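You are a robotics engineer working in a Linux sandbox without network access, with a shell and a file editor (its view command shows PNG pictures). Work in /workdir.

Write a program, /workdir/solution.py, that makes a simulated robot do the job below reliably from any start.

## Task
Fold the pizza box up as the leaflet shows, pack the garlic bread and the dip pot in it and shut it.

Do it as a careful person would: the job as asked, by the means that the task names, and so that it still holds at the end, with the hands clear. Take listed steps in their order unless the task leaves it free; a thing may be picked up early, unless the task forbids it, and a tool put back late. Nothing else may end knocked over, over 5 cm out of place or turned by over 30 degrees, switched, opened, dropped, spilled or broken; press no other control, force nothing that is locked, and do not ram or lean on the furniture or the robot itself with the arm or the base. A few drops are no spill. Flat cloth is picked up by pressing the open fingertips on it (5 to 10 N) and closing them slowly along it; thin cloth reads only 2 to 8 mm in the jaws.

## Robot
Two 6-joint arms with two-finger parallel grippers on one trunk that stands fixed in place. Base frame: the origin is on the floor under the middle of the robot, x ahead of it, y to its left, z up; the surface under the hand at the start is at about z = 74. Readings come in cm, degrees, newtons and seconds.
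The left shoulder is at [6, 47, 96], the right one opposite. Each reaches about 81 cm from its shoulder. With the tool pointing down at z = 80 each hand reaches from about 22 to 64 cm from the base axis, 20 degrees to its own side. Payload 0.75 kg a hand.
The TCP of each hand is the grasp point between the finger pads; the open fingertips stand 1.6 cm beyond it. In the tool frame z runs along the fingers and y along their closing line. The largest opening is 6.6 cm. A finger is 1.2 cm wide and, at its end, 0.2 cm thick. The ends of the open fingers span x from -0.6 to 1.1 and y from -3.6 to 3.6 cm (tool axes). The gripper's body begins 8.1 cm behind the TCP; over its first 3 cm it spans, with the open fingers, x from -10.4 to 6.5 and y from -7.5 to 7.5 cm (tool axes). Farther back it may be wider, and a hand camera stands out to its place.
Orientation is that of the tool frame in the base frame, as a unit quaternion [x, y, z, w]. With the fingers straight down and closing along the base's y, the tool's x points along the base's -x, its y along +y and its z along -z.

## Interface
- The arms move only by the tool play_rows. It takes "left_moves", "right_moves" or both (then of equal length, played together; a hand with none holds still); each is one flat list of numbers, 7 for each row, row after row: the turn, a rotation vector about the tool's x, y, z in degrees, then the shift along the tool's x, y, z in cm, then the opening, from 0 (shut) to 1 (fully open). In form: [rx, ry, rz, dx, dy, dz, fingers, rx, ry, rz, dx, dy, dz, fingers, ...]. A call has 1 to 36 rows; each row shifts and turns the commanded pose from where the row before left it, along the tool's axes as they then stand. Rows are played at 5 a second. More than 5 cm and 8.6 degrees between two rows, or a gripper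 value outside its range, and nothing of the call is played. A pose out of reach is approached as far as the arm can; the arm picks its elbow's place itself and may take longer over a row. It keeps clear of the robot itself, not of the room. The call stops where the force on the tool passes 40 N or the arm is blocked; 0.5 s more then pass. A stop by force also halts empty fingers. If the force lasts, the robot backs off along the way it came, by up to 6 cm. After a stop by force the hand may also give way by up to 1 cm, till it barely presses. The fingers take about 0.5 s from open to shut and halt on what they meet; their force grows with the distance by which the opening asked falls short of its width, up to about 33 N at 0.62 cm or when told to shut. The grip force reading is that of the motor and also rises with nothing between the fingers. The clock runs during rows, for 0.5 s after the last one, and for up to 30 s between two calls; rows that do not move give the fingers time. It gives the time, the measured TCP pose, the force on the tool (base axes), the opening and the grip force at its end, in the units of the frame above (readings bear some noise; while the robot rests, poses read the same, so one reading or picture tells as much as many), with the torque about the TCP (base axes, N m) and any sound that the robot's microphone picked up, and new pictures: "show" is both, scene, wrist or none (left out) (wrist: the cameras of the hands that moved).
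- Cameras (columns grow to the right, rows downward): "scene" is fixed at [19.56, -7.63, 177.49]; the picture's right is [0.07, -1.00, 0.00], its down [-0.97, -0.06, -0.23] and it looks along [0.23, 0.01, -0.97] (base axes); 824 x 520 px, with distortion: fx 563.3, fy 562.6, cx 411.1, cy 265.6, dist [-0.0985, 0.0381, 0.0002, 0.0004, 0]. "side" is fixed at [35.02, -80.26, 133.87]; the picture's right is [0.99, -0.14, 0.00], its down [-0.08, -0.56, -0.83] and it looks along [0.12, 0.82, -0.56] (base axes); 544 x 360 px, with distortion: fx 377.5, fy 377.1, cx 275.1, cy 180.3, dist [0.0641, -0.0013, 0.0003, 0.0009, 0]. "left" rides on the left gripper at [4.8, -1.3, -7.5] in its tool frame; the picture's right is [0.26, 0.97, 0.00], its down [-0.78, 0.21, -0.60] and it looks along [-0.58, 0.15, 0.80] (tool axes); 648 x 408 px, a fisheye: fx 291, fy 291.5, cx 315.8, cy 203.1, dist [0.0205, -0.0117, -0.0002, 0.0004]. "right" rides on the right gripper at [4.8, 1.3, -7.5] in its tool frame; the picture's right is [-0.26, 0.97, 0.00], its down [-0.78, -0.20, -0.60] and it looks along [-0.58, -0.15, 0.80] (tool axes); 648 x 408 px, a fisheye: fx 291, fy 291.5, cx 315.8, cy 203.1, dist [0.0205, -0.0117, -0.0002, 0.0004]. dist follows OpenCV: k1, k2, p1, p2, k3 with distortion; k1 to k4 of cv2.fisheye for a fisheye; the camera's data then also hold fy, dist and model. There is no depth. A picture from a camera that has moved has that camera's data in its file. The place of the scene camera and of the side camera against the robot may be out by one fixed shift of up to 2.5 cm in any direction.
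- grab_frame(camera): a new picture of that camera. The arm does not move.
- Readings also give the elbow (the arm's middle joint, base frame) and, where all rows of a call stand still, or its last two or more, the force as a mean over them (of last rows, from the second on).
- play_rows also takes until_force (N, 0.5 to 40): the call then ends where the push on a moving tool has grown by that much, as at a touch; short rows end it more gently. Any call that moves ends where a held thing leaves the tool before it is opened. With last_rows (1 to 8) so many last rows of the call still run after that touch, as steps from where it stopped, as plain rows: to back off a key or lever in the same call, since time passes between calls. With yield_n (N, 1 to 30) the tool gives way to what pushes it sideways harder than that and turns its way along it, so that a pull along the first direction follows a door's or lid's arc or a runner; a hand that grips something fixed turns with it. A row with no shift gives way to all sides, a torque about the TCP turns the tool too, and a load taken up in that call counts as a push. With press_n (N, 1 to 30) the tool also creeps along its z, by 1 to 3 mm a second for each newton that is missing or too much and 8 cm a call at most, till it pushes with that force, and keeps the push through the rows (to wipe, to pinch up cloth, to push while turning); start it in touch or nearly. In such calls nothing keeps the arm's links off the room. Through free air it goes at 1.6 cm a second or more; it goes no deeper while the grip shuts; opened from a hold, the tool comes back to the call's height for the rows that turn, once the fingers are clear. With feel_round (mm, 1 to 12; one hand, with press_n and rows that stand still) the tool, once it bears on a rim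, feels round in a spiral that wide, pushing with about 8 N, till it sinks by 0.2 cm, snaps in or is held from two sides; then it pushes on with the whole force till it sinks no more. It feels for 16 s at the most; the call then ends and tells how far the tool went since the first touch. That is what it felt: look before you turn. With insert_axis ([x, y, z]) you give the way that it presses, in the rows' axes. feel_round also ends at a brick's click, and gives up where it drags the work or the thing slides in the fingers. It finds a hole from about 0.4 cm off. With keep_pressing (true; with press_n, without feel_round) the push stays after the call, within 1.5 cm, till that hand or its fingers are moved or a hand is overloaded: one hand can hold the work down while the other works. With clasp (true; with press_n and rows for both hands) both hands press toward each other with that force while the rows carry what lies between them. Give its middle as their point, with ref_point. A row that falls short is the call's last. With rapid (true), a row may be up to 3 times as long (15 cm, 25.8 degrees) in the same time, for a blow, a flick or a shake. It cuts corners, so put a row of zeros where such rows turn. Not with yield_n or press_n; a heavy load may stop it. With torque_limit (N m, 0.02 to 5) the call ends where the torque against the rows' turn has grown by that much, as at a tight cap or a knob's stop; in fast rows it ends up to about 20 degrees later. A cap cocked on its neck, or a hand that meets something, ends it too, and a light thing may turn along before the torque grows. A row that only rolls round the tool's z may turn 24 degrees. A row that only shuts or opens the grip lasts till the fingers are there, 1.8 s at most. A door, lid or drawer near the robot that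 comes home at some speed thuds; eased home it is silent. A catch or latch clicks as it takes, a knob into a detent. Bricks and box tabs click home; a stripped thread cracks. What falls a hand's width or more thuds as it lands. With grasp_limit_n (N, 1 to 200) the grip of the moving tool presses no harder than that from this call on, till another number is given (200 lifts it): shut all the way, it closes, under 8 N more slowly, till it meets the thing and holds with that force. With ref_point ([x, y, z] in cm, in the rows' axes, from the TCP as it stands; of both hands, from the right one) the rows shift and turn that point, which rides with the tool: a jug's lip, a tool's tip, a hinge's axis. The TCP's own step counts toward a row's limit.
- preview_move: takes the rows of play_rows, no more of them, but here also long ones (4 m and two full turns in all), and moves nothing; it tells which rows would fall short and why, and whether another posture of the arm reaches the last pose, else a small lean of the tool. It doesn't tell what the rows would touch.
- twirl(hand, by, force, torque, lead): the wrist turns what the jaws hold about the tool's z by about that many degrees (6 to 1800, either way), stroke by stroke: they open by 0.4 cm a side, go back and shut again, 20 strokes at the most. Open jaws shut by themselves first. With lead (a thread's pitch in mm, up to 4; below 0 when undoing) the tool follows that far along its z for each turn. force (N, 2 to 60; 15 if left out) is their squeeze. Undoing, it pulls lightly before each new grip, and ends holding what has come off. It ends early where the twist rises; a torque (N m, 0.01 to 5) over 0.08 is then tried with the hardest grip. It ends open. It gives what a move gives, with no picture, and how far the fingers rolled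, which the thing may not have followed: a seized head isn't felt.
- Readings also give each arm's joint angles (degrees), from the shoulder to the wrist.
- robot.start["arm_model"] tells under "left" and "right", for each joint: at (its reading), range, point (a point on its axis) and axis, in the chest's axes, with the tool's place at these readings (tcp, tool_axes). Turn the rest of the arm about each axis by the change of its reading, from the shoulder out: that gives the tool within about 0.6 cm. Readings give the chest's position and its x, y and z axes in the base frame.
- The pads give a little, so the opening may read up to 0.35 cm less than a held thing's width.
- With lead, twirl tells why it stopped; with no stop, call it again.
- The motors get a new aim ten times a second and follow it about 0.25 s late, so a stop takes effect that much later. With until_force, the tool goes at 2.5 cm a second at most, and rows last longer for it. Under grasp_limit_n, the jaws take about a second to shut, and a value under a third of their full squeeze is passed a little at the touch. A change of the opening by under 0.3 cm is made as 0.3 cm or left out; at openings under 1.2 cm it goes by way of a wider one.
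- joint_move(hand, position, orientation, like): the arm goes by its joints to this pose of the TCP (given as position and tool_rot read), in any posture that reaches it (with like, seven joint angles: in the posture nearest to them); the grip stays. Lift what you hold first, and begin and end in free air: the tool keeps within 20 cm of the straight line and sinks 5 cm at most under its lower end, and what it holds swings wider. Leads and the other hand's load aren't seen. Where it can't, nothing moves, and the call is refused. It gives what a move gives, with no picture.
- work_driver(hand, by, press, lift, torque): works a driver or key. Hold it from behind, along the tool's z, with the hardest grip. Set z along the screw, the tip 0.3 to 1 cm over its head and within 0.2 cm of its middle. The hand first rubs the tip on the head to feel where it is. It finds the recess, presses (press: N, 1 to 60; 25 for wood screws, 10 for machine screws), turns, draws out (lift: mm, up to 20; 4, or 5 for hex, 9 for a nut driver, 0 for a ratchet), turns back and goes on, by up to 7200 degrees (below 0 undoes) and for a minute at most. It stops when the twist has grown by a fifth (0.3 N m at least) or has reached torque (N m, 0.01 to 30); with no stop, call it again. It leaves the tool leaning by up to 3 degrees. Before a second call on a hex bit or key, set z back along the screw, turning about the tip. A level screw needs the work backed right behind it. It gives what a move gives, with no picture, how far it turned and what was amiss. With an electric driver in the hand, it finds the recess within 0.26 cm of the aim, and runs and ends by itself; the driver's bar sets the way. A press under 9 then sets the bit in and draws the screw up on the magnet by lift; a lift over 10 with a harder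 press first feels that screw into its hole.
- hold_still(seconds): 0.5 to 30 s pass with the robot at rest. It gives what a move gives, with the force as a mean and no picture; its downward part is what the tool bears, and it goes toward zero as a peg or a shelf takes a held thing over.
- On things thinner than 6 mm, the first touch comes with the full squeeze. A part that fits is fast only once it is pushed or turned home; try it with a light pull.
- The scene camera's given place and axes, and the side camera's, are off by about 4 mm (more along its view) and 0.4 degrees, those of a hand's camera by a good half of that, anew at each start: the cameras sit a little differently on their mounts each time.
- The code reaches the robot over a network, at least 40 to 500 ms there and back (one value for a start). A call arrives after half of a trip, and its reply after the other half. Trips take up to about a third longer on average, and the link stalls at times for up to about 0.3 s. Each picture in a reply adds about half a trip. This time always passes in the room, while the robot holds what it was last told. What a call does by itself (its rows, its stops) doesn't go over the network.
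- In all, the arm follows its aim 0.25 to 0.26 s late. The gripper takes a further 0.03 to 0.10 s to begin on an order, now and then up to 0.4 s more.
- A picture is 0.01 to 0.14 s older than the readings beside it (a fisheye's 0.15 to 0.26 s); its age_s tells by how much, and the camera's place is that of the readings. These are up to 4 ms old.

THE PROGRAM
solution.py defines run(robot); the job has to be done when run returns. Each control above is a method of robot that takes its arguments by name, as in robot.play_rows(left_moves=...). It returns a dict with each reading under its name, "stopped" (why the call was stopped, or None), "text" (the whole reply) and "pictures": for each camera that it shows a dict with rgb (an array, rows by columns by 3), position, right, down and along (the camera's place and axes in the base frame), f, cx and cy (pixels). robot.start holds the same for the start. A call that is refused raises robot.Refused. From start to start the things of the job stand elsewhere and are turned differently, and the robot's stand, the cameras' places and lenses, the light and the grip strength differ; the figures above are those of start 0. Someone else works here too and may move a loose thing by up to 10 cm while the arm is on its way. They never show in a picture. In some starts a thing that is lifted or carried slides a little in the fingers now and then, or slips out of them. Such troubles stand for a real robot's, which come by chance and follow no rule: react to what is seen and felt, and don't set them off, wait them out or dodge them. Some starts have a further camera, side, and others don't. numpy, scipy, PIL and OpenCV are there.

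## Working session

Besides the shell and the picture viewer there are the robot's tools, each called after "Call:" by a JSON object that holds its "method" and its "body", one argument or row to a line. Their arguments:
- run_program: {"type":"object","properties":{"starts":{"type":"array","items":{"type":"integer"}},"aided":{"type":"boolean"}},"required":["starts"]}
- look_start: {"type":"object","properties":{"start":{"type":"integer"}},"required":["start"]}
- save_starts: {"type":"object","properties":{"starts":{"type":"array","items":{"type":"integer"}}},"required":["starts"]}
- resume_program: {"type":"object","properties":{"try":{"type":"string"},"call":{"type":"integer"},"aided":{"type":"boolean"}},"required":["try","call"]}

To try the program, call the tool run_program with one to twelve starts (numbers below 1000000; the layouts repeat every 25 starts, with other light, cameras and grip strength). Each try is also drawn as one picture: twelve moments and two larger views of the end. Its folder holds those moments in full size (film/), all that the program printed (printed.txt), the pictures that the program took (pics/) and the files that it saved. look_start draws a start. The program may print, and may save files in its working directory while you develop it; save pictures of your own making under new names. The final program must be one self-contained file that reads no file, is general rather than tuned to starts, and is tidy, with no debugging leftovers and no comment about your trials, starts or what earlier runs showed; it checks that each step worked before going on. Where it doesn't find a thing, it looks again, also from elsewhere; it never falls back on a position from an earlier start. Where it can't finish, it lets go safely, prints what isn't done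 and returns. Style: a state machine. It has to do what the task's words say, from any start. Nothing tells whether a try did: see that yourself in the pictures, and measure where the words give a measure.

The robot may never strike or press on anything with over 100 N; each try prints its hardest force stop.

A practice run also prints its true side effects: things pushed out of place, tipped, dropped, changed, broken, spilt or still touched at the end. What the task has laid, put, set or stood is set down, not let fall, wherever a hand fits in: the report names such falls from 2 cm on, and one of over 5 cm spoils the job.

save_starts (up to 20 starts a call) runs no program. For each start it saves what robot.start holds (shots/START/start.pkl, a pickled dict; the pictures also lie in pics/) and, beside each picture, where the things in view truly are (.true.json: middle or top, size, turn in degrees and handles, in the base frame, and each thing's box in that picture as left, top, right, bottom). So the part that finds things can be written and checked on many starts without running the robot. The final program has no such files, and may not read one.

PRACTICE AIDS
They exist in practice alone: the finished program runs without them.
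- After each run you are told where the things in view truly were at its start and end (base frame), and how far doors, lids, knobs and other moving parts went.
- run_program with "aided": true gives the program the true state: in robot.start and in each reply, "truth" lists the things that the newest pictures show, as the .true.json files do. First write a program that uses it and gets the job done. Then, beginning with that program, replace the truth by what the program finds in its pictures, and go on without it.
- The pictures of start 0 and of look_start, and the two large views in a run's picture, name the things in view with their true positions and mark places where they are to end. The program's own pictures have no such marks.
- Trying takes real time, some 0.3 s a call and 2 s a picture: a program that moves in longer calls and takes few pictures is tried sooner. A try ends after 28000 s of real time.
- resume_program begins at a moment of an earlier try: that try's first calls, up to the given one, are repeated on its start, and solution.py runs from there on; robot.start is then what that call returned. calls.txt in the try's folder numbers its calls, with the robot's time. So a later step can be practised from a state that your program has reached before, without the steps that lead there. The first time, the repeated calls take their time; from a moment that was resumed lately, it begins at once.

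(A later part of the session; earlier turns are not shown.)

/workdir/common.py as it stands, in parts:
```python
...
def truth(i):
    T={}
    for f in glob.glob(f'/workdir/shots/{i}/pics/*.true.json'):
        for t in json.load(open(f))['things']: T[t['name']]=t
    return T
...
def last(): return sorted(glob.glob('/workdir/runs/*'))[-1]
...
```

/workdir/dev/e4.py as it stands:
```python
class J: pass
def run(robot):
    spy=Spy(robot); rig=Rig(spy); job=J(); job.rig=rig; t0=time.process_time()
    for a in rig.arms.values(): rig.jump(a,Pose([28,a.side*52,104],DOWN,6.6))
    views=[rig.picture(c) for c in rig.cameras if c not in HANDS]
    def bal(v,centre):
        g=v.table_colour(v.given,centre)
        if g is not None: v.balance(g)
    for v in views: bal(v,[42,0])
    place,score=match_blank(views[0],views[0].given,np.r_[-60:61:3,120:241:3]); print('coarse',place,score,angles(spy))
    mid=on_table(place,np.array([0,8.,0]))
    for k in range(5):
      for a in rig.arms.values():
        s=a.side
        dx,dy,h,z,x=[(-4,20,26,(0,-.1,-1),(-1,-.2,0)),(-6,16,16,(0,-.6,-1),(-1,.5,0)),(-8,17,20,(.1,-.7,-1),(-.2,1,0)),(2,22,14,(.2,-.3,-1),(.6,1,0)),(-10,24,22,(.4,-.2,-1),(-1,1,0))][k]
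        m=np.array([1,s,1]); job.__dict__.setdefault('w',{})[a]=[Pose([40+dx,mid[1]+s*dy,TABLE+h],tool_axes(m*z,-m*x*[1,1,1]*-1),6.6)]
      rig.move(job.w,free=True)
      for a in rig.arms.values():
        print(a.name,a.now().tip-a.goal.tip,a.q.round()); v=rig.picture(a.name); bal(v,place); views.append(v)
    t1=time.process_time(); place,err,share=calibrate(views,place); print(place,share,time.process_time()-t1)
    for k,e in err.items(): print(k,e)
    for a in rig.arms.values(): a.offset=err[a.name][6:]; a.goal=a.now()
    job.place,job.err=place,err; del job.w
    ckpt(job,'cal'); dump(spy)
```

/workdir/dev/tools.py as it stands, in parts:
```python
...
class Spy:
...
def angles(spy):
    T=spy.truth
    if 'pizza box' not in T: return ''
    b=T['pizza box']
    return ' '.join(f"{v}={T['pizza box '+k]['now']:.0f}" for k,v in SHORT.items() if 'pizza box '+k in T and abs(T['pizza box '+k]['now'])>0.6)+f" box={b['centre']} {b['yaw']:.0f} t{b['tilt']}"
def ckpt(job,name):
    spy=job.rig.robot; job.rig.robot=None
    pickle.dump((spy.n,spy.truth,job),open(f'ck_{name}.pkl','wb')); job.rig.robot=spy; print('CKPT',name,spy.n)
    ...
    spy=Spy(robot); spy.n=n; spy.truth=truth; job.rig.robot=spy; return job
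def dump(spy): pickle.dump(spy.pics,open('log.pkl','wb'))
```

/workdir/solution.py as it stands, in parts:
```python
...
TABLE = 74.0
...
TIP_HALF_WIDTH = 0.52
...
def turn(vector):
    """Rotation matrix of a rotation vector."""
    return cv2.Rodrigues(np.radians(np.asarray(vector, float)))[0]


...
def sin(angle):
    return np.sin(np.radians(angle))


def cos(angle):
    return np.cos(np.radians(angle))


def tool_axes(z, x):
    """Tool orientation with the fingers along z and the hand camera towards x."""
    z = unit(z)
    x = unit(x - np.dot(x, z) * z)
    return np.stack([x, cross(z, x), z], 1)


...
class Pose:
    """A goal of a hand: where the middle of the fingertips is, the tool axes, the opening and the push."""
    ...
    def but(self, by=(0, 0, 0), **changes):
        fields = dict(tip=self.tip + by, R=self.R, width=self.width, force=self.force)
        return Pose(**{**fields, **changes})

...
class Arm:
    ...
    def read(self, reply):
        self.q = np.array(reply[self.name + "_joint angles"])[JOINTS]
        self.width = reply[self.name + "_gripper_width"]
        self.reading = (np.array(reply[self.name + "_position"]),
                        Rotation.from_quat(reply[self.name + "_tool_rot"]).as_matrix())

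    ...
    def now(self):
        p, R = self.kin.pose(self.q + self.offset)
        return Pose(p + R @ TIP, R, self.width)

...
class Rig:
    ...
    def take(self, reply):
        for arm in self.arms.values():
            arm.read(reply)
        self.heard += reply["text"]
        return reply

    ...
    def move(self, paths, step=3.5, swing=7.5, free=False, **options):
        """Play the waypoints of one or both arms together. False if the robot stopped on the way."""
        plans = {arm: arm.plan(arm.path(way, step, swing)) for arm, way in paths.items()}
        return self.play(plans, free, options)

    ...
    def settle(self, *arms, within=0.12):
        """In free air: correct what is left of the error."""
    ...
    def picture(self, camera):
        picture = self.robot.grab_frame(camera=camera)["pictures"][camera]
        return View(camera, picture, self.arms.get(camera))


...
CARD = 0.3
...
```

View /workdir/m1.png

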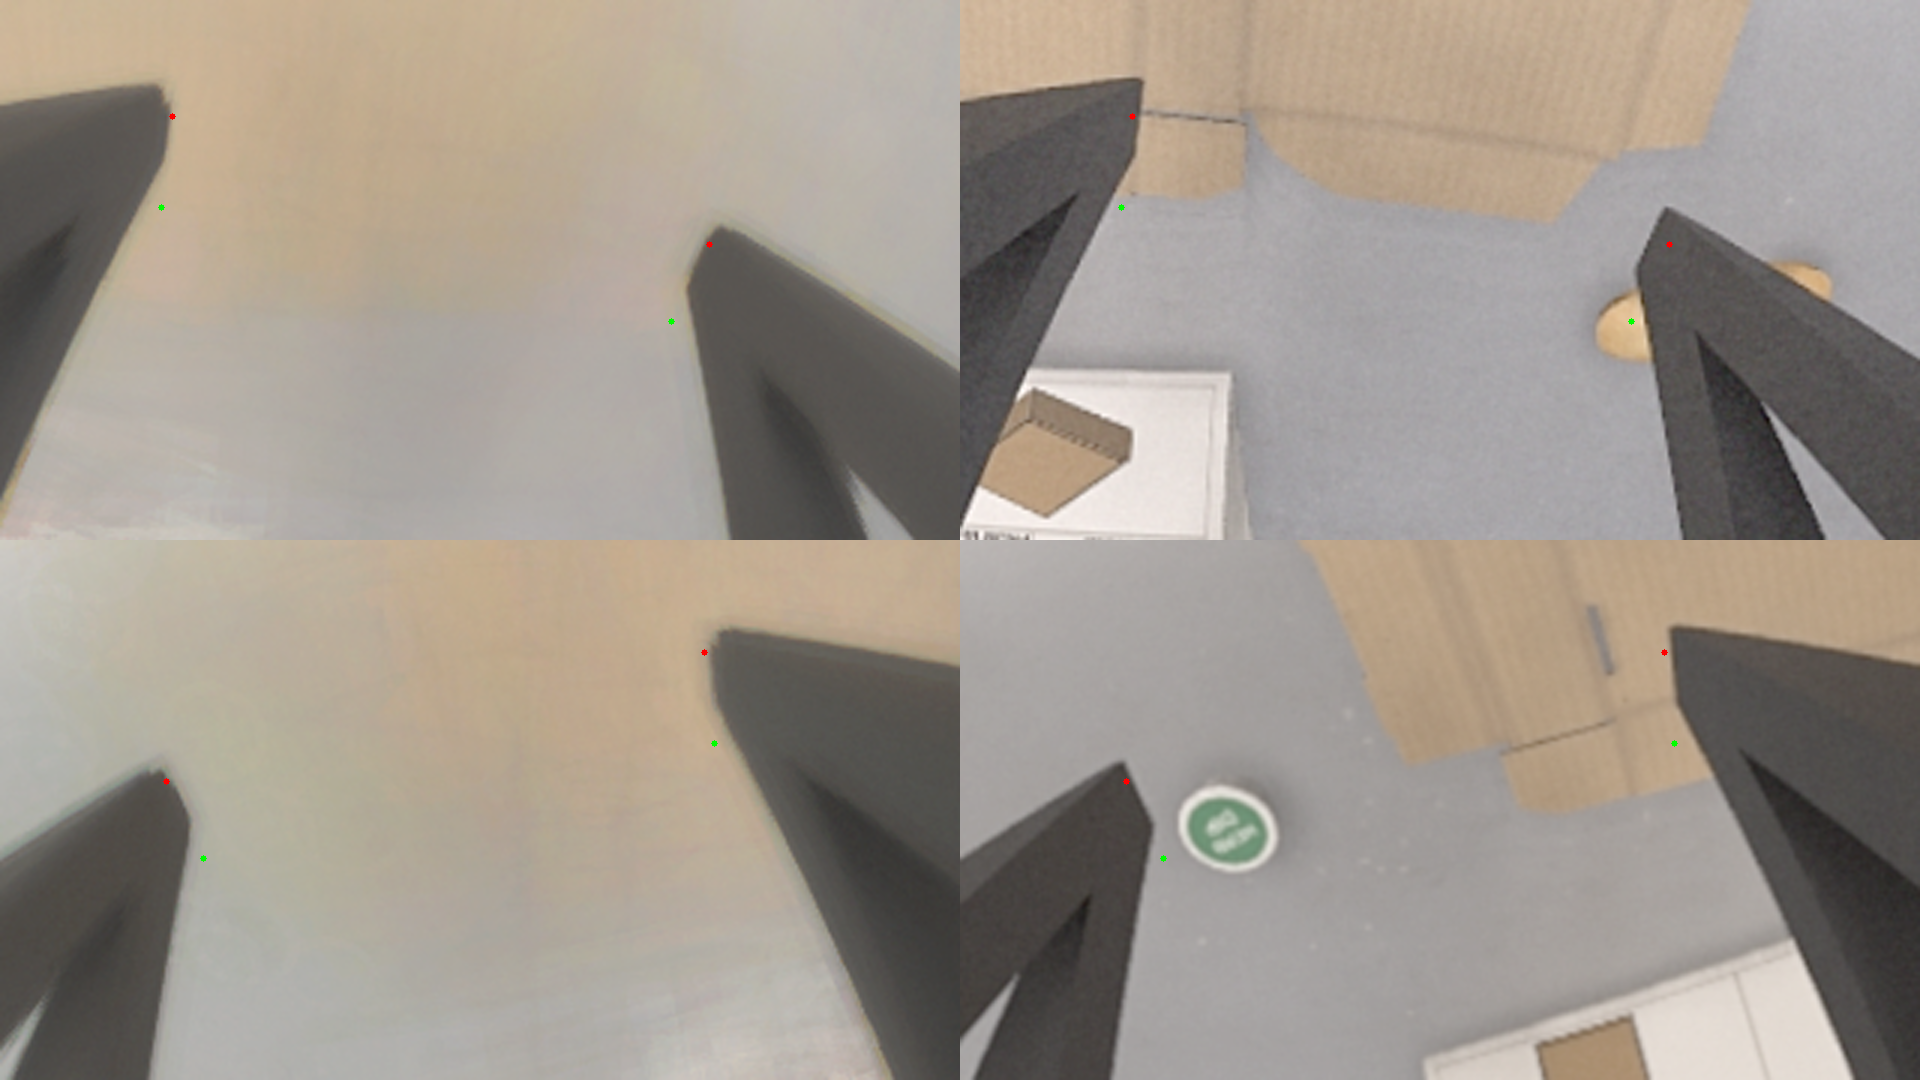

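```bash
cd /workdir; python3 - <<'E'
s=open('dev/tools.py').read()
a=s.index('def ckpt');b=s.index('def dump')
s=s[:a]+'''def _make(n): return object.__new__(globals()[n])
class Pk(pickle.Pickler):
    def persistent_id(s,o): return 'make' if o is _make else 'spy' if isinstance(o,Spy) else None
    def reducer_override(s,o):
        n=type(o).__name__
        if not isinstance(o,type) and globals().get(n) is type(o) and type(o).__module__==Spy.__module__: return _make,(n,),o.__dict__
        return NotImplemented
def ckpt(job,name):
    spy=job.rig.robot
    with open(f'ck_{name}.pkl','wb') as f: Pk(f).dump((spy.n,spy.truth,job))
    print('CKPT',name,spy.n)
def load(robot,run,name):
    spy=Spy(robot); u=pickle.Unpickler(open(glob.glob(f'/workdir/runs/{run}*/ck_{name}.pkl')[0],'rb'))
    class U(pickle.Unpickler):
        def persistent_load(s,i): return _make if i=='make' else spy
    spy.n,spy.truth,job=U(open(glob.glob(f'/workdir/runs/{run}*/ck_{name}.pkl')[0],'rb')).load(); return job
'''+s[b:]+'''
class J: pass
def finger(at,R,width,toward,force=(0,0,0),floor=True):
    """Pose whose finger on the side 'toward' has the lowest inner corner of its end at 'at'."""
    s=np.sign(R[:,1]@toward); x=-np.sign(R[2,0])*TIP_HALF_WIDTH*min(1,abs(R[2,0])/0.1)
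    tip=at-R@[x,s*width/2,0]
    return Pose(tip+Z*max(0,-s*R[2,1]*0.2),R,width,force)
'''
open('dev/tools.py','w').write(s)
s=open('dev/e4.py').read().replace('class J: pass\n','').replace('def run(robot):','def cal(robot):').replace("ckpt(job,'cal'); dump(spy)","job.t0=spy.truth['pizza box']['centre']; ckpt(job,'cal'); return job").replace("print(a.name,a.now().tip-a.goal.tip,a.q.round()); ","")
open('dev/e4.py','w').write(s)
E
cat > dev/e5.py <<'E'
def run(robot):
    job=cal(robot); rig=job.rig; spy=rig.robot; L,F=rig.arms['left'],rig.arms['right']
    B=turn(Z*job.place[2]); U,V=B[:,0],B[:,1]; o=np.r_[job.place[:2],TABLE]; W=lambda u,v,w:o+B@[u,v,w]
    def st(tag,a=F): print(tag,'err',(a.now().tip-a.goal.tip)@B,'F',spy.last[a.name+'_contact_force'],angles(spy))
    RL=tool_axes(-Z-0.7*V+0.2*U,V)
    hold=finger(W(0,7,CARD),RL,0,U)
    rig.move({L:[hold.but(8*Z),hold.but(0.8*Z)]},free=True); rig.settle(L); st('over',L)
    rig.move({L:[hold,hold.but(force=-12*Z)]},step=.4); st('hold',L)
    for sd in (-1,1):
        N=sd*U; R=tool_axes(-Z+0.8*V-0.15*N,-V); P=lambda r,w,f=0:finger(W(sd*r,-3,w),R,6.6,N,-f*N)
        rig.move({F:[P(14.7,8),P(14.7,0.6)]},free=True); rig.settle(F); st('over')
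        rig.move({F:[P(14.7,0.0)]},step=.3); st('down')
        rig.move({F:[P(13.95,0.0),P(13.95,0.0,5)]},step=.3); st('push'); rig.picture('right'); ckpt(job,f'p{sd}')
        for a in (5,10,20,35,50):
            rig.move({F:[P(9.17+4.8*cos(a),4.8*sin(a)*(1-a/300),5 if a<21 else 0)]},step=.3); st(f'arc{a}')
        rig.move({F:[P(9.17+4.8*cos(a)+.15,3.5) for a in (70,90)]},step=.5); st('90')
        rig.move({F:[P(12.5,3.5)]},step=.5); st('release')
        for a in (110,130):
            rig.move({F:[P(9.3+3.5*cos(a),3.5*sin(a))]},step=.5); st(f'{a}')
            rig.move({F:[P(12,3.5)]},step=.5); st('release')
        rig.move({F:[P(12,9)]})
    rig.picture('side'); rig.take(spy.hold_still(seconds=10)); st('wait'); ckpt(job,'sides'); dump(spy)
E
cat src/[a-c]_*.py dev/tools.py dev/e4.py dev/e5.py > solution.py
```

```text
(no output)
```

Call:
{"method": "run_program", "body": {
  "starts": [1],
  "aided": true
}}

```text
start 1: the program ran to its end; ended at 93 s after 60 calls; force stops 0; side effects: pizza box is still touched; picture: runs/012_start1/film.png
truly, at the start (base frame, cm): pizza box middle [38.6, -1.4, 74.1], turned 7.0 degrees; garlic bread middle [56.6, 39.3, 75.2], turned 115.0 degrees; pizza box inside top [38.5, -1.2, 74.3], turned 7.0 degrees; dip pot middle [41.4, -38.5, 75.1], turned 73.0 degrees; pizza box back wall middle [37.0, 10.6, 74.1], turned to -0.0 degrees (shut 90.0, open 0.0); pizza box left back ear middle [25.5, 9.0, 74.1], turned to 0.0 degrees (shut 90.0, open 0.0); pizza box lid middle [35.5, 22.1, 74.1], turned to 0.0 degrees (shut 90.0, open 0.0); pizza box left lid wing middle [24.9, 21.1, 74.1], turned to 0.0 degrees (shut 90.0, open 0.0); pizza box right back ear middle [48.5, 12.1, 74.1], turned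 to 0.0 degrees (shut 90.0, open 0.0); pizza box left side middle [27.0, -2.9, 74.1], turned to 0.0 degrees (shut 90.0, open 0.0); pizza box left front ear middle [28.7, -15.1, 74.1], turned to -0.0 degrees (shut 90.0, open 0.0); pizza box right lid wing middle [46.0, 23.8, 74.1], turned to 0.0 degrees (shut 90.0, open 0.0); pizza box front wall middle [40.1, -13.4, 74.1], turned to -0.0 degrees (shut 90.0, open 0.0); pizza box wall top middle [40.5, -16.2, 74.1], turned to -0.0 degrees (shut 90.0, open 0.0); pizza box inner wall middle [40.9, -18.9, 74.1], turned to 0.0 degrees (shut 90.0, open 0.0); pizza box right side middle [50.1, 0.1, 74.1], turned to 0.0 degrees (shut 90.0, open 0.0)
truly, at the end (base frame, cm): pizza box middle [38.4, -1.8, 74.1], turned 5.0 degrees; garlic bread middle [56.6, 39.3, 75.2], turned 115.0 degrees; pizza box inside top [38.4, -1.6, 74.3], turned 5.0 degrees; dip pot middle [41.4, -38.5, 75.1], turned 73.0 degrees; pizza box back wall middle [37.3, 10.3, 74.2], turned to 0.0 degrees (shut 90.0, open 0.0); pizza box right side middle [50.0, -0.7, 74.1], turned to 0.0 degrees (shut 90.0, open 0.0); pizza box left back ear middle [25.8, 9.1, 74.2], turned to 0.0 degrees (shut 90.0, open 0.0); pizza box right back ear middle [48.9, 11.3, 74.2], turned to 0.0 degrees (shut 90.0, open 0.0); pizza box left side middle [26.9, -2.9, 74.2], turned to 1.2 degrees (shut 90.0, open 0.0); pizza box right front ear middle [51.1, -12.9, 74.2], turned to -0.0 degrees (shut 90.0, open 0.0); pizza box lid middle [36.3, 21.8, 74.2], turned to -0.0 degrees (shut 90.0, open 0.0); pizza box front wall middle [39.6, -13.9, 74.2], turned to 0.0 degrees (shut 90.0, open 0.0); pizza box wall top middle [39.8, -16.7, 74.2], turned to -0.0 degrees (shut 90.0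, open 0.0); pizza box left lid wing middle [25.6, 21.2, 74.2], turned to 0.0 degrees (shut 90.0, open 0.0); pizza box right lid wing middle [46.8, 23.1, 74.2], turned to -0.0 degrees (shut 90.0, open 0.0); pizza box inner wall middle [40.1, -19.4, 74.2], turned to -0.0 degrees (shut 90.0, open 0.0)
truly, parts that move: pizza box back wall turns from 90 (shut) to 0 (open) degrees: -0 at the start, -0 to -0 on the way, 0 at the end; pizza box left back ear turns from 90 (shut) to 0 (open) degrees: 0 at the start, 0 to 0 on the way, 0 at the end; pizza box lid turns from 90 (shut) to 0 (open) degrees: 0 at the start, 0 to 0 on the way, -0 at the end; pizza box left lid wing turns from 90 (shut) to 0 (open) degrees: 0 at the start, 0 to 0 on the way, 0 at the end; pizza box right back ear turns from 90 (shut) to 0 (open) degrees: 0 at the start, 0 to 0 on the way, 0 at the end; pizza box left side turns from 90 (shut) to 0 (open) degrees: 0 at the start, 0 to 2 on the way, 1.2 at the end; pizza box left front ear turns from 90 (shut) to 0 (open) degrees: -0 at the start, -0 to -0 on the way, 0 at the end; pizza box right lid wing turns from 90 (shut) to 0 (open) degrees: 0 at the start, 0 to 0 on the way, -0 at the end
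.07  0.01 -0.17] F [-7.8, 9.5, 23.5]  box=[38.6, -1.5, 74.1] 7 t0
over err [ 0.03  0.01 -0.03] F [-5.8, -8.9, 7.5]  box=[38.7, -1.5, 74.1] 7 t0
down err [0.06 0.07 0.16] F [-6.4, -7.2, 8.2]  box=[38.7, -1.5, 74.1] 7 t0
push err [-0.23  0.21  0.16] F [-9.6, -9.1, 9.9]  box=[38.7, -1.5, 74.1] 7 t0
CKPT p-1 27
arc5 err [-0.02  0.02 -0.06] F [7.5, 10.9, -11.9] Ls=2 box=[38.7, -1.6, 74.1] 8 t0
arc10 err [ 0.27 -0.03  0.16] F [4.9, 7.4, -10.4] Ls=1 box=[38.7, -1.6, 74.1] 8 t0
arc20 err [ 0.39 -0.13  0.25] F [-2.4, -2.3, -7.5] Ls=1 box=[38.7, -1.6, 74.1] 8 t0
arc35 err [-0.16 -0.01  0.01] F [-1.2, 0.3, -7.0] Ls=1 box=[38.7, -1.6, 74.1] 8 t0
arc50 err [-0.22 -0.01 -0.05] F [-3.5, -1.8, -7.6] Ls=1 box=[38.7, -1.6, 74.1] 8 t0
90 err [-0.33 -0.03 -0.27] F [-10.8, -9.6, 4.3] Ls=1 box=[38.7, -1.6, 74.1] 8 t0
release err [0.   0.02 0.13] F [10.4, 10.1, -9.2] Ls=1 box=[38.7, -1.6, 74.1] 7 t0
110 err [-0.4   0.07 -0.07] F [-10.7, -9.6, 4.0] Ls=1 box=[38.7, -1.6, 74.1] 7 t0
release err [-0.06  0.02  0.11] F [10.7, 9.4, -9.5] Ls=1 box=[38.8, -1.6, 74.1] 7 t0
130 err [-0.37 -0.04 -0.23] F [-10.4, -9.8, 5.4] Ls=1 box=[38.8, -1.6, 74.1] 7 t0
release err [0.04 0.02 0.1 ] F [10.2, 9.7, -9.3] Ls=1 box=[38.8, -1.6, 74.1] 7 t0
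over err [-0.21 -0.2  -0.28] F [4.7, 4.2, 3.8] Ls=1 box=[38.8, -1.6, 74.1] 7 t0
down err [0.05 0.06 0.13] F [-23.9, -16.6, 5.7] Ls=1 box=[38.8, -1.6, 74.1] 7 t0
push err [0.19 0.01 0.27] F [32.1, 18.8, -8.4] Ls=1 Rs=2 box=[38.7, -1.7, 74.1] 7 t0
CKPT p1 46
arc5 err [-0.08 -0.2  -0.12] F [14.6, 9.3, -9.7] Ls=1 Rs=2 box=[38.6, -1.7, 74.1] 6 t0
arc10 err [-0.04 -0.24 -0.29] F [30.1, 17.4, -11.0] Ls=1 Rs=4 box=[38.5, -1.8, 74.1] 6 t0
arc20 err [-0.69  0.13 -0.44] F [25.4, 16.4, -10.4] Ls=1 box=[38.4, -1.8, 74.1] 5 t0
arc35 err [-0.11  0.32  0.21] F [26.8, 16.5, -8.0] Ls=1 box=[38.4, -1.8, 74.1] 5 t0
arc50 err [-0.03  0.29  0.22] F [25.8, 16.1, -6.8] Ls=1 box=[38.4, -1.8, 74.1] 5 t0
90 err [0.09 0.09 0.12] F [21.7, 14.0, -6.3] Ls=1 box=[38.4, -1.8, 74.1] 5 t0
release err [-0.29  0.14 -0.06] F [-23.3, -14.6, 3.0] Ls=1 box=[38.4, -1.8, 74.1] 5 t0
110 err [0.05 0.13 0.23] F [19.8, 13.5, -8.9] Ls=1 box=[38.4, -1.8, 74.1] 5 t0
release err [-0.31  0.19  0.05] F [-22.5, -13.5, 2.7] Ls=1 box=[38.4, -1.8, 74.1] 5 t0
130 err [0.06 0.07 0.17] F [19.3, 11.8, -8.3] Ls=1 box=[38.4, -1.8, 74.1] 5 t0
release err [-0.33  0.12 -0.03] F [-22.1, -13.3, 3.6] Ls=1 box=[38.4, -1.8, 74.1] 5 t0
wait err [-0.05  0.03  0.4 ] F [5.3, 4.4, -6.4] Ls=1 box=[38.4, -1.8, 74.1] 5 t0
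CKPT sides 60
```

```bash
cd /workdir; head -22 $(ls -d runs/* | tail -1)/printed.txt | tail -15
```

```text
over err [ 0.03 -0.09 -0.01] F [-7.5, 7.1, 9.3]  box=[38.6, -1.4, 74.1] 7 t0
hold err [ 0.07  0.01 -0.17] F [-7.8, 9.5, 23.5]  box=[38.6, -1.5, 74.1] 7 t0
over err [ 0.03  0.01 -0.03] F [-5.8, -8.9, 7.5]  box=[38.7, -1.5, 74.1] 7 t0
down err [0.06 0.07 0.16] F [-6.4, -7.2, 8.2]  box=[38.7, -1.5, 74.1] 7 t0
push err [-0.23  0.21  0.16] F [-9.6, -9.1, 9.9]  box=[38.7, -1.5, 74.1] 7 t0
CKPT p-1 27
arc5 err [-0.02  0.02 -0.06] F [7.5, 10.9, -11.9] Ls=2 box=[38.7, -1.6, 74.1] 8 t0
arc10 err [ 0.27 -0.03  0.16] F [4.9, 7.4, -10.4] Ls=1 box=[38.7, -1.6, 74.1] 8 t0
arc20 err [ 0.39 -0.13  0.25] F [-2.4, -2.3, -7.5] Ls=1 box=[38.7, -1.6, 74.1] 8 t0
arc35 err [-0.16 -0.01  0.01] F [-1.2, 0.3, -7.0] Ls=1 box=[38.7, -1.6, 74.1] 8 t0
arc50 err [-0.22 -0.01 -0.05] F [-3.5, -1.8, -7.6] Ls=1 box=[38.7, -1.6, 74.1] 8 t0
90 err [-0.33 -0.03 -0.27] F [-10.8, -9.6, 4.3] Ls=1 box=[38.7, -1.6, 74.1] 8 t0
release err [0.   0.02 0.13] F [10.4, 10.1, -9.2] Ls=1 box=[38.7, -1.6, 74.1] 7 t0
110 err [-0.4   0.07 -0.07] F [-10.7, -9.6, 4.0] Ls=1 box=[38.7, -1.6, 74.1] 7 t0
release err [-0.06  0.02  0.11] F [10.7, 9.4, -9.5] Ls=1 box=[38.8, -1.6, 74.1] 7 t0
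```

```bash
cd /workdir && cat src/a_geom.py src/b_arm.py
```

```text
"""Folds the pizza box, packs the garlic bread and the dip pot in it and shuts it.

Lengths are in cm, angles in degrees, forces in N.
"""
import re

import cv2
import numpy as np
from scipy.ndimage import map_coordinates
from scipy.optimize import least_squares
from scipy.spatial.transform import Rotation

X, Y, Z = np.eye(3)
HANDS = ("left", "right")
TABLE = 74.0
OPENING = 6.6
TIP = np.array([0.36, 0.0, 1.69])    # middle of the fingers' ends, in tool axes
TIP_HALF_WIDTH = 0.52


class Failed(Exception):
    """A step could not be done."""


# ---------------------------------------------------------------- geometry

def unit(v):
    v = np.asarray(v, float)
    return v / np.linalg.norm(v)


def cross(a, b):
    return np.array([a[1] * b[2] - a[2] * b[1], a[2] * b[0] - a[0] * b[2], a[0] * b[1] - a[1] * b[0]])


def turn(vector):
    """Rotation matrix of a rotation vector."""
    return cv2.Rodrigues(np.radians(np.asarray(vector, float)))[0]


def turn_vector(matrix):
    return np.degrees(Rotation.from_matrix(matrix).as_rotvec())


def sin(angle):
    return np.sin(np.radians(angle))


def cos(angle):
    return np.cos(np.radians(angle))


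def tool_axes(z, x):
    """Tool orientation with the fingers along z and the hand camera towards x."""
    z = unit(z)
    x = unit(x - np.dot(x, z) * z)
    return np.stack([x, cross(z, x), z], 1)


DOWN = tool_axes(-Z, -X)


# ---------------------------------------------------------------- arms

JOINTS = [0, 1, 3, 4, 5, 6]                                   # the entries of a joint reading that move
STIFFNESS = np.radians([500.0, 170.0, 330.0, 70.0, 90.0, 30.0])   # N m per degree
FRICTION = np.array([0.15, 0.43, 0.40, 0.20, 0.30, 0.24])     # lag of an unloaded joint
FRICTION_PER_LOAD = np.array([0.0, 0.09, 0.0, 0.0, 0.0, 0.0])
SAG_PER_LOAD = np.array([0.0, -0.18, -0.11, -1.0, -0.4, 0.0])


class Kinematics:
    def __init__(self, model, chest):
        self.zero = np.array(model["at"])[JOINTS]
        self.points = np.array(model["point"])[JOINTS] + chest
        self.axes = np.array([unit(model["axis"][j]) for j in JOINTS])
        self.limits = np.array(model["range"])[JOINTS]
        self.tcp = np.array(model["tcp"]) + chest
        self.tool = Rotation.from_matrix(np.array(model["tool_axes"]).T).as_matrix()

    def chain(self, q):
        """TCP, tool axes, and a point and the axis of each joint."""
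        R, t, points, axes = np.eye(3), np.zeros(3), [], []
        for axis, point, change in zip(self.axes, self.points, q - self.zero):
            points.append(R @ point + t)
            axes.append(R @ axis)
            S = turn(axis * change)
            t, R = t + R @ (point - S @ point), R @ S
        return R @ self.tcp + t, R @ self.tool, np.array(points), np.array(axes)

    def pose(self, q):
        return self.chain(q)[:2]

    def solve(self, p, R, q):
        """Joint angles near q for a TCP pose, or None."""
        for _ in range(40):
            at, S, points, axes = self.chain(q)
            error = np.r_[p - at, 20 * np.radians(turn_vector(R @ S.T))]
            if np.linalg.norm(error) < 0.003:
                inside = np.all((q > self.limits[:, 0] + 1) & (q < self.limits[:, 1] - 1))
                return q if inside else None
            J = np.c_[np.cross(axes, at - points), 20 * axes].T
            step = np.degrees(np.linalg.solve(J.T @ J + 0.05 * np.eye(6), J.T @ error))
            q = q + step * min(1.0, 15 / np.abs(step).max())
        return None

    def torques(self, q, force):
        """Joint torques of the arm's own weight, and those that give a force at the fingertips."""
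        p, R, points, axes = self.chain(q)
        masses = (((points[1] + points[2]) / 2, 7.8, 2), ((points[2] + points[4]) / 2, 6.9, 3), (p - 11 * R[:, 2], 8.8, 6))
        weight = np.zeros(6)
        for place, newtons, carried in masses:
            weight[:carried] -= newtons * np.cross(axes, place - points)[:carried, 2] / 100
        return weight, np.cross(axes, p + R @ TIP - points) @ force / 100


class Pose:
    """A goal of a hand: where the middle of the fingertips is, the tool axes, the opening and the push."""

    def __init__(self, tip, R, width, force=(0, 0, 0)):
        self.tip, self.R, self.width, self.force = np.asarray(tip, float), R, width, np.asarray(force, float)

    def but(self, by=(0, 0, 0), **changes):
        fields = dict(tip=self.tip + by, R=self.R, width=self.width, force=self.force)
        return Pose(**{**fields, **changes})

    def towards(self, other, t):
        R = self.R @ turn(t * turn_vector(self.R.T @ other.R))
        return Pose(self.tip + t * (other.tip - self.tip), R, self.width + t * (other.width - self.width),
                    self.force + t * (other.force - self.force))


class Arm:
    """One arm: takes true fingertip poses and makes up for joint offsets, sag and friction."""

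    def __init__(self, name, start):
        self.name = name
        self.side = 1 if name == "left" else -1
        self.kin = Kinematics(start["arm_model"][name], np.array(start["chest position"]))
        self.offset = np.zeros(6)        # true joint angles less their readings
        self.trim = np.zeros((2, 6))     # learnt extra lag, running backwards and forwards
        self.way = np.ones(6)
        self.read(start)
        self.rest()

    def read(self, reply):
        self.q = np.array(reply[self.name + "_joint angles"])[JOINTS]
        self.width = reply[self.name + "_gripper_width"]
        self.reading = (np.array(reply[self.name + "_position"]),
                        Rotation.from_quat(reply[self.name + "_tool_rot"]).as_matrix())

    def rest(self):
        """Take the present place as goal and command."""
        self.command, self.aim, self.sent, self.goal = self.reading, self.q, self.q, self.now()

    def now(self):
        p, R = self.kin.pose(self.q + self.offset)
        return Pose(p + R @ TIP, R, self.width)

    def joints_for(self, pose, near):
        q = self.kin.solve(pose.tip - pose.R @ TIP, pose.R, near + self.offset)
        return None if q is None else q - self.offset

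    def lag(self, q, way, force):
        weight, push = self.kin.torques(q, force)
        trim = np.where(way > 0, self.trim[1], self.trim[0])
        return (FRICTION + FRICTION_PER_LOAD * np.abs(weight)) * way + SAG_PER_LOAD * weight + trim + push / STIFFNESS

    def path(self, waypoints, step, swing):
        poses, last = [], self.goal
        for goal in waypoints:
            size = max(np.linalg.norm(goal.tip - last.tip) / step, np.linalg.norm(turn_vector(last.R.T @ goal.R)) / swing)
            n = max(1, int(np.ceil(size - 1e-6)))
            poses += [last.towards(goal, (i + 1) / n) for i in range(n)]
            last = goal
        return poses

    def plan(self, poses):
        """For each pose: itself, its joint angles, the joints' directions and the angles to ask for."""
        rows, q, way, turned_at = [], self.aim, self.way, self.aim
        for pose in poses:
            q = self.joints_for(pose, q)
            if q is None:
                raise Failed(f"the {self.name} hand does not reach {np.round(pose.tip, 1)}")
            way = np.where((q - turned_at) * way < -0.08, -way, way)
            turned_at = np.where((q - turned_at) * way > 0, q, turned_at)
            rows.append((pose, q, way, q + self.lag(q, way, pose.force)))
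        return rows

    def learn(self, before):
        """After a move through free air: note how far each joint that moved has lagged."""
        moved = (self.q - before) * self.way > 0.25
        surprise = np.clip(self.sent - self.q - self.lag(self.aim, self.way, np.zeros(3)), -0.8, 0.8)
        gain = np.array([0.5, 0.8, 0.7, 0.4, 0.4, 0.4])
        for row, sign in enumerate((-1, 1)):
            self.trim[row] += moved * gain * surprise * np.where(self.way == sign, 1.0, 0.3)


class Rig:
    """Both arms and the cameras."""

    def __init__(self, robot):
        self.robot = robot
        self.arms = {name: Arm(name, robot.start) for name in HANDS}
        self.cameras = list(robot.start["pictures"])
        self.heard = ""

    def take(self, reply):
        for arm in self.arms.values():
            arm.read(reply)
        self.heard += reply["text"]
        return reply

    def jump(self, arm, pose):
        """Go by the joints; this also tells the exact commanded pose."""
        p = pose.tip - pose.R @ TIP
        self.take(self.robot.joint_move(hand=arm.name, position=p.tolist(),
                                        orientation=Rotation.from_matrix(pose.R).as_quat().tolist()))
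        arm.rest()
        arm.command, arm.goal.width = (p, pose.R), arm.width

    def move(self, paths, step=3.5, swing=7.5, free=False, **options):
        """Play the waypoints of one or both arms together. False if the robot stopped on the way."""
        plans = {arm: arm.plan(arm.path(way, step, swing)) for arm, way in paths.items()}
        return self.play(plans, free, options)

    def play(self, plans, free, options):
        count = max(len(plan) for plan in plans.values())
        rows, commands = [], {arm: arm.command for arm in plans}
        for i in range(count):
            steps = {arm: plan[min(i, len(plan) - 1)] for arm, plan in plans.items()}
            ends = {arm: arm.kin.pose(step[3]) for arm, step in steps.items()}
            shifts = {arm: ends[arm][0] - commands[arm][0] for arm in plans}
            turns = {arm: turn_vector(commands[arm][1].T @ ends[arm][1]) for arm in plans}
            parts = 1 + int(max(max(np.linalg.norm(shifts[a]) / 4.9, np.linalg.norm(turns[a]) / 8.5) for a in plans))
            for _ in range(parts):
                row = {}
                for arm, step in steps.items():
                    p, R = commands[arm]
                    opening = min(1.0, max(0.0, step[0].width / OPENING))
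                    commands[arm] = (p + shifts[arm] / parts, R @ turn(turns[arm] / parts))
                    row[arm] = ([*(turns[arm] / parts), *(R.T @ shifts[arm] / parts), opening], step, commands[arm])
                rows.append(row)
        before = {arm: arm.q for arm in plans}
        for first in range(0, len(rows), 36):
            chunk = rows[first:first + 36]
            moves = {arm.name + "_moves": [float(v) for row in chunk for v in row[arm][0]] for arm in plans}
            reply = self.take(self.robot.play_rows(**moves, **options))
            stop = reply["stopped"] and re.search(r"row (\d+)", reply["stopped"])
            last = chunk[min(int(stop.group(1)), len(chunk)) - 1] if stop else chunk[-1]
            for arm in plans:
                (arm.goal, arm.aim, arm.way, arm.sent), arm.command = last[arm][1:]
            if reply["stopped"]:
                self.stopped(reply["stopped"], plans)
                return False
        if free:
            for arm in plans:
                arm.learn(before[arm])
        return True

    def stopped(self, why, arms):
        print("stopped:", why)
        for arm in arms:
            width = arm.goal.width
            arm.rest()
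            arm.goal.width = width

    def settle(self, *arms, within=0.12):
        """In free air: correct what is left of the error."""
        for _ in range(3):
            plans = {}
            for arm in arms:
                if np.linalg.norm(arm.now().tip - arm.goal.tip) > within:
                    error = arm.aim - arm.q
                    way = np.where(np.abs(error) > 0.11, np.sign(error), arm.way)
                    sent = np.where(way == arm.way, arm.sent + error * (error * way > 0.06), arm.aim + arm.lag(arm.aim, way, np.zeros(3)))
                    plans[arm] = [(arm.goal, arm.aim, way, sent)]
            if not plans:
                break
            self.play(plans, True, {})

    def picture(self, camera):
        picture = self.robot.grab_frame(camera=camera)["pictures"][camera]
        return View(camera, picture, self.arms.get(camera))
```

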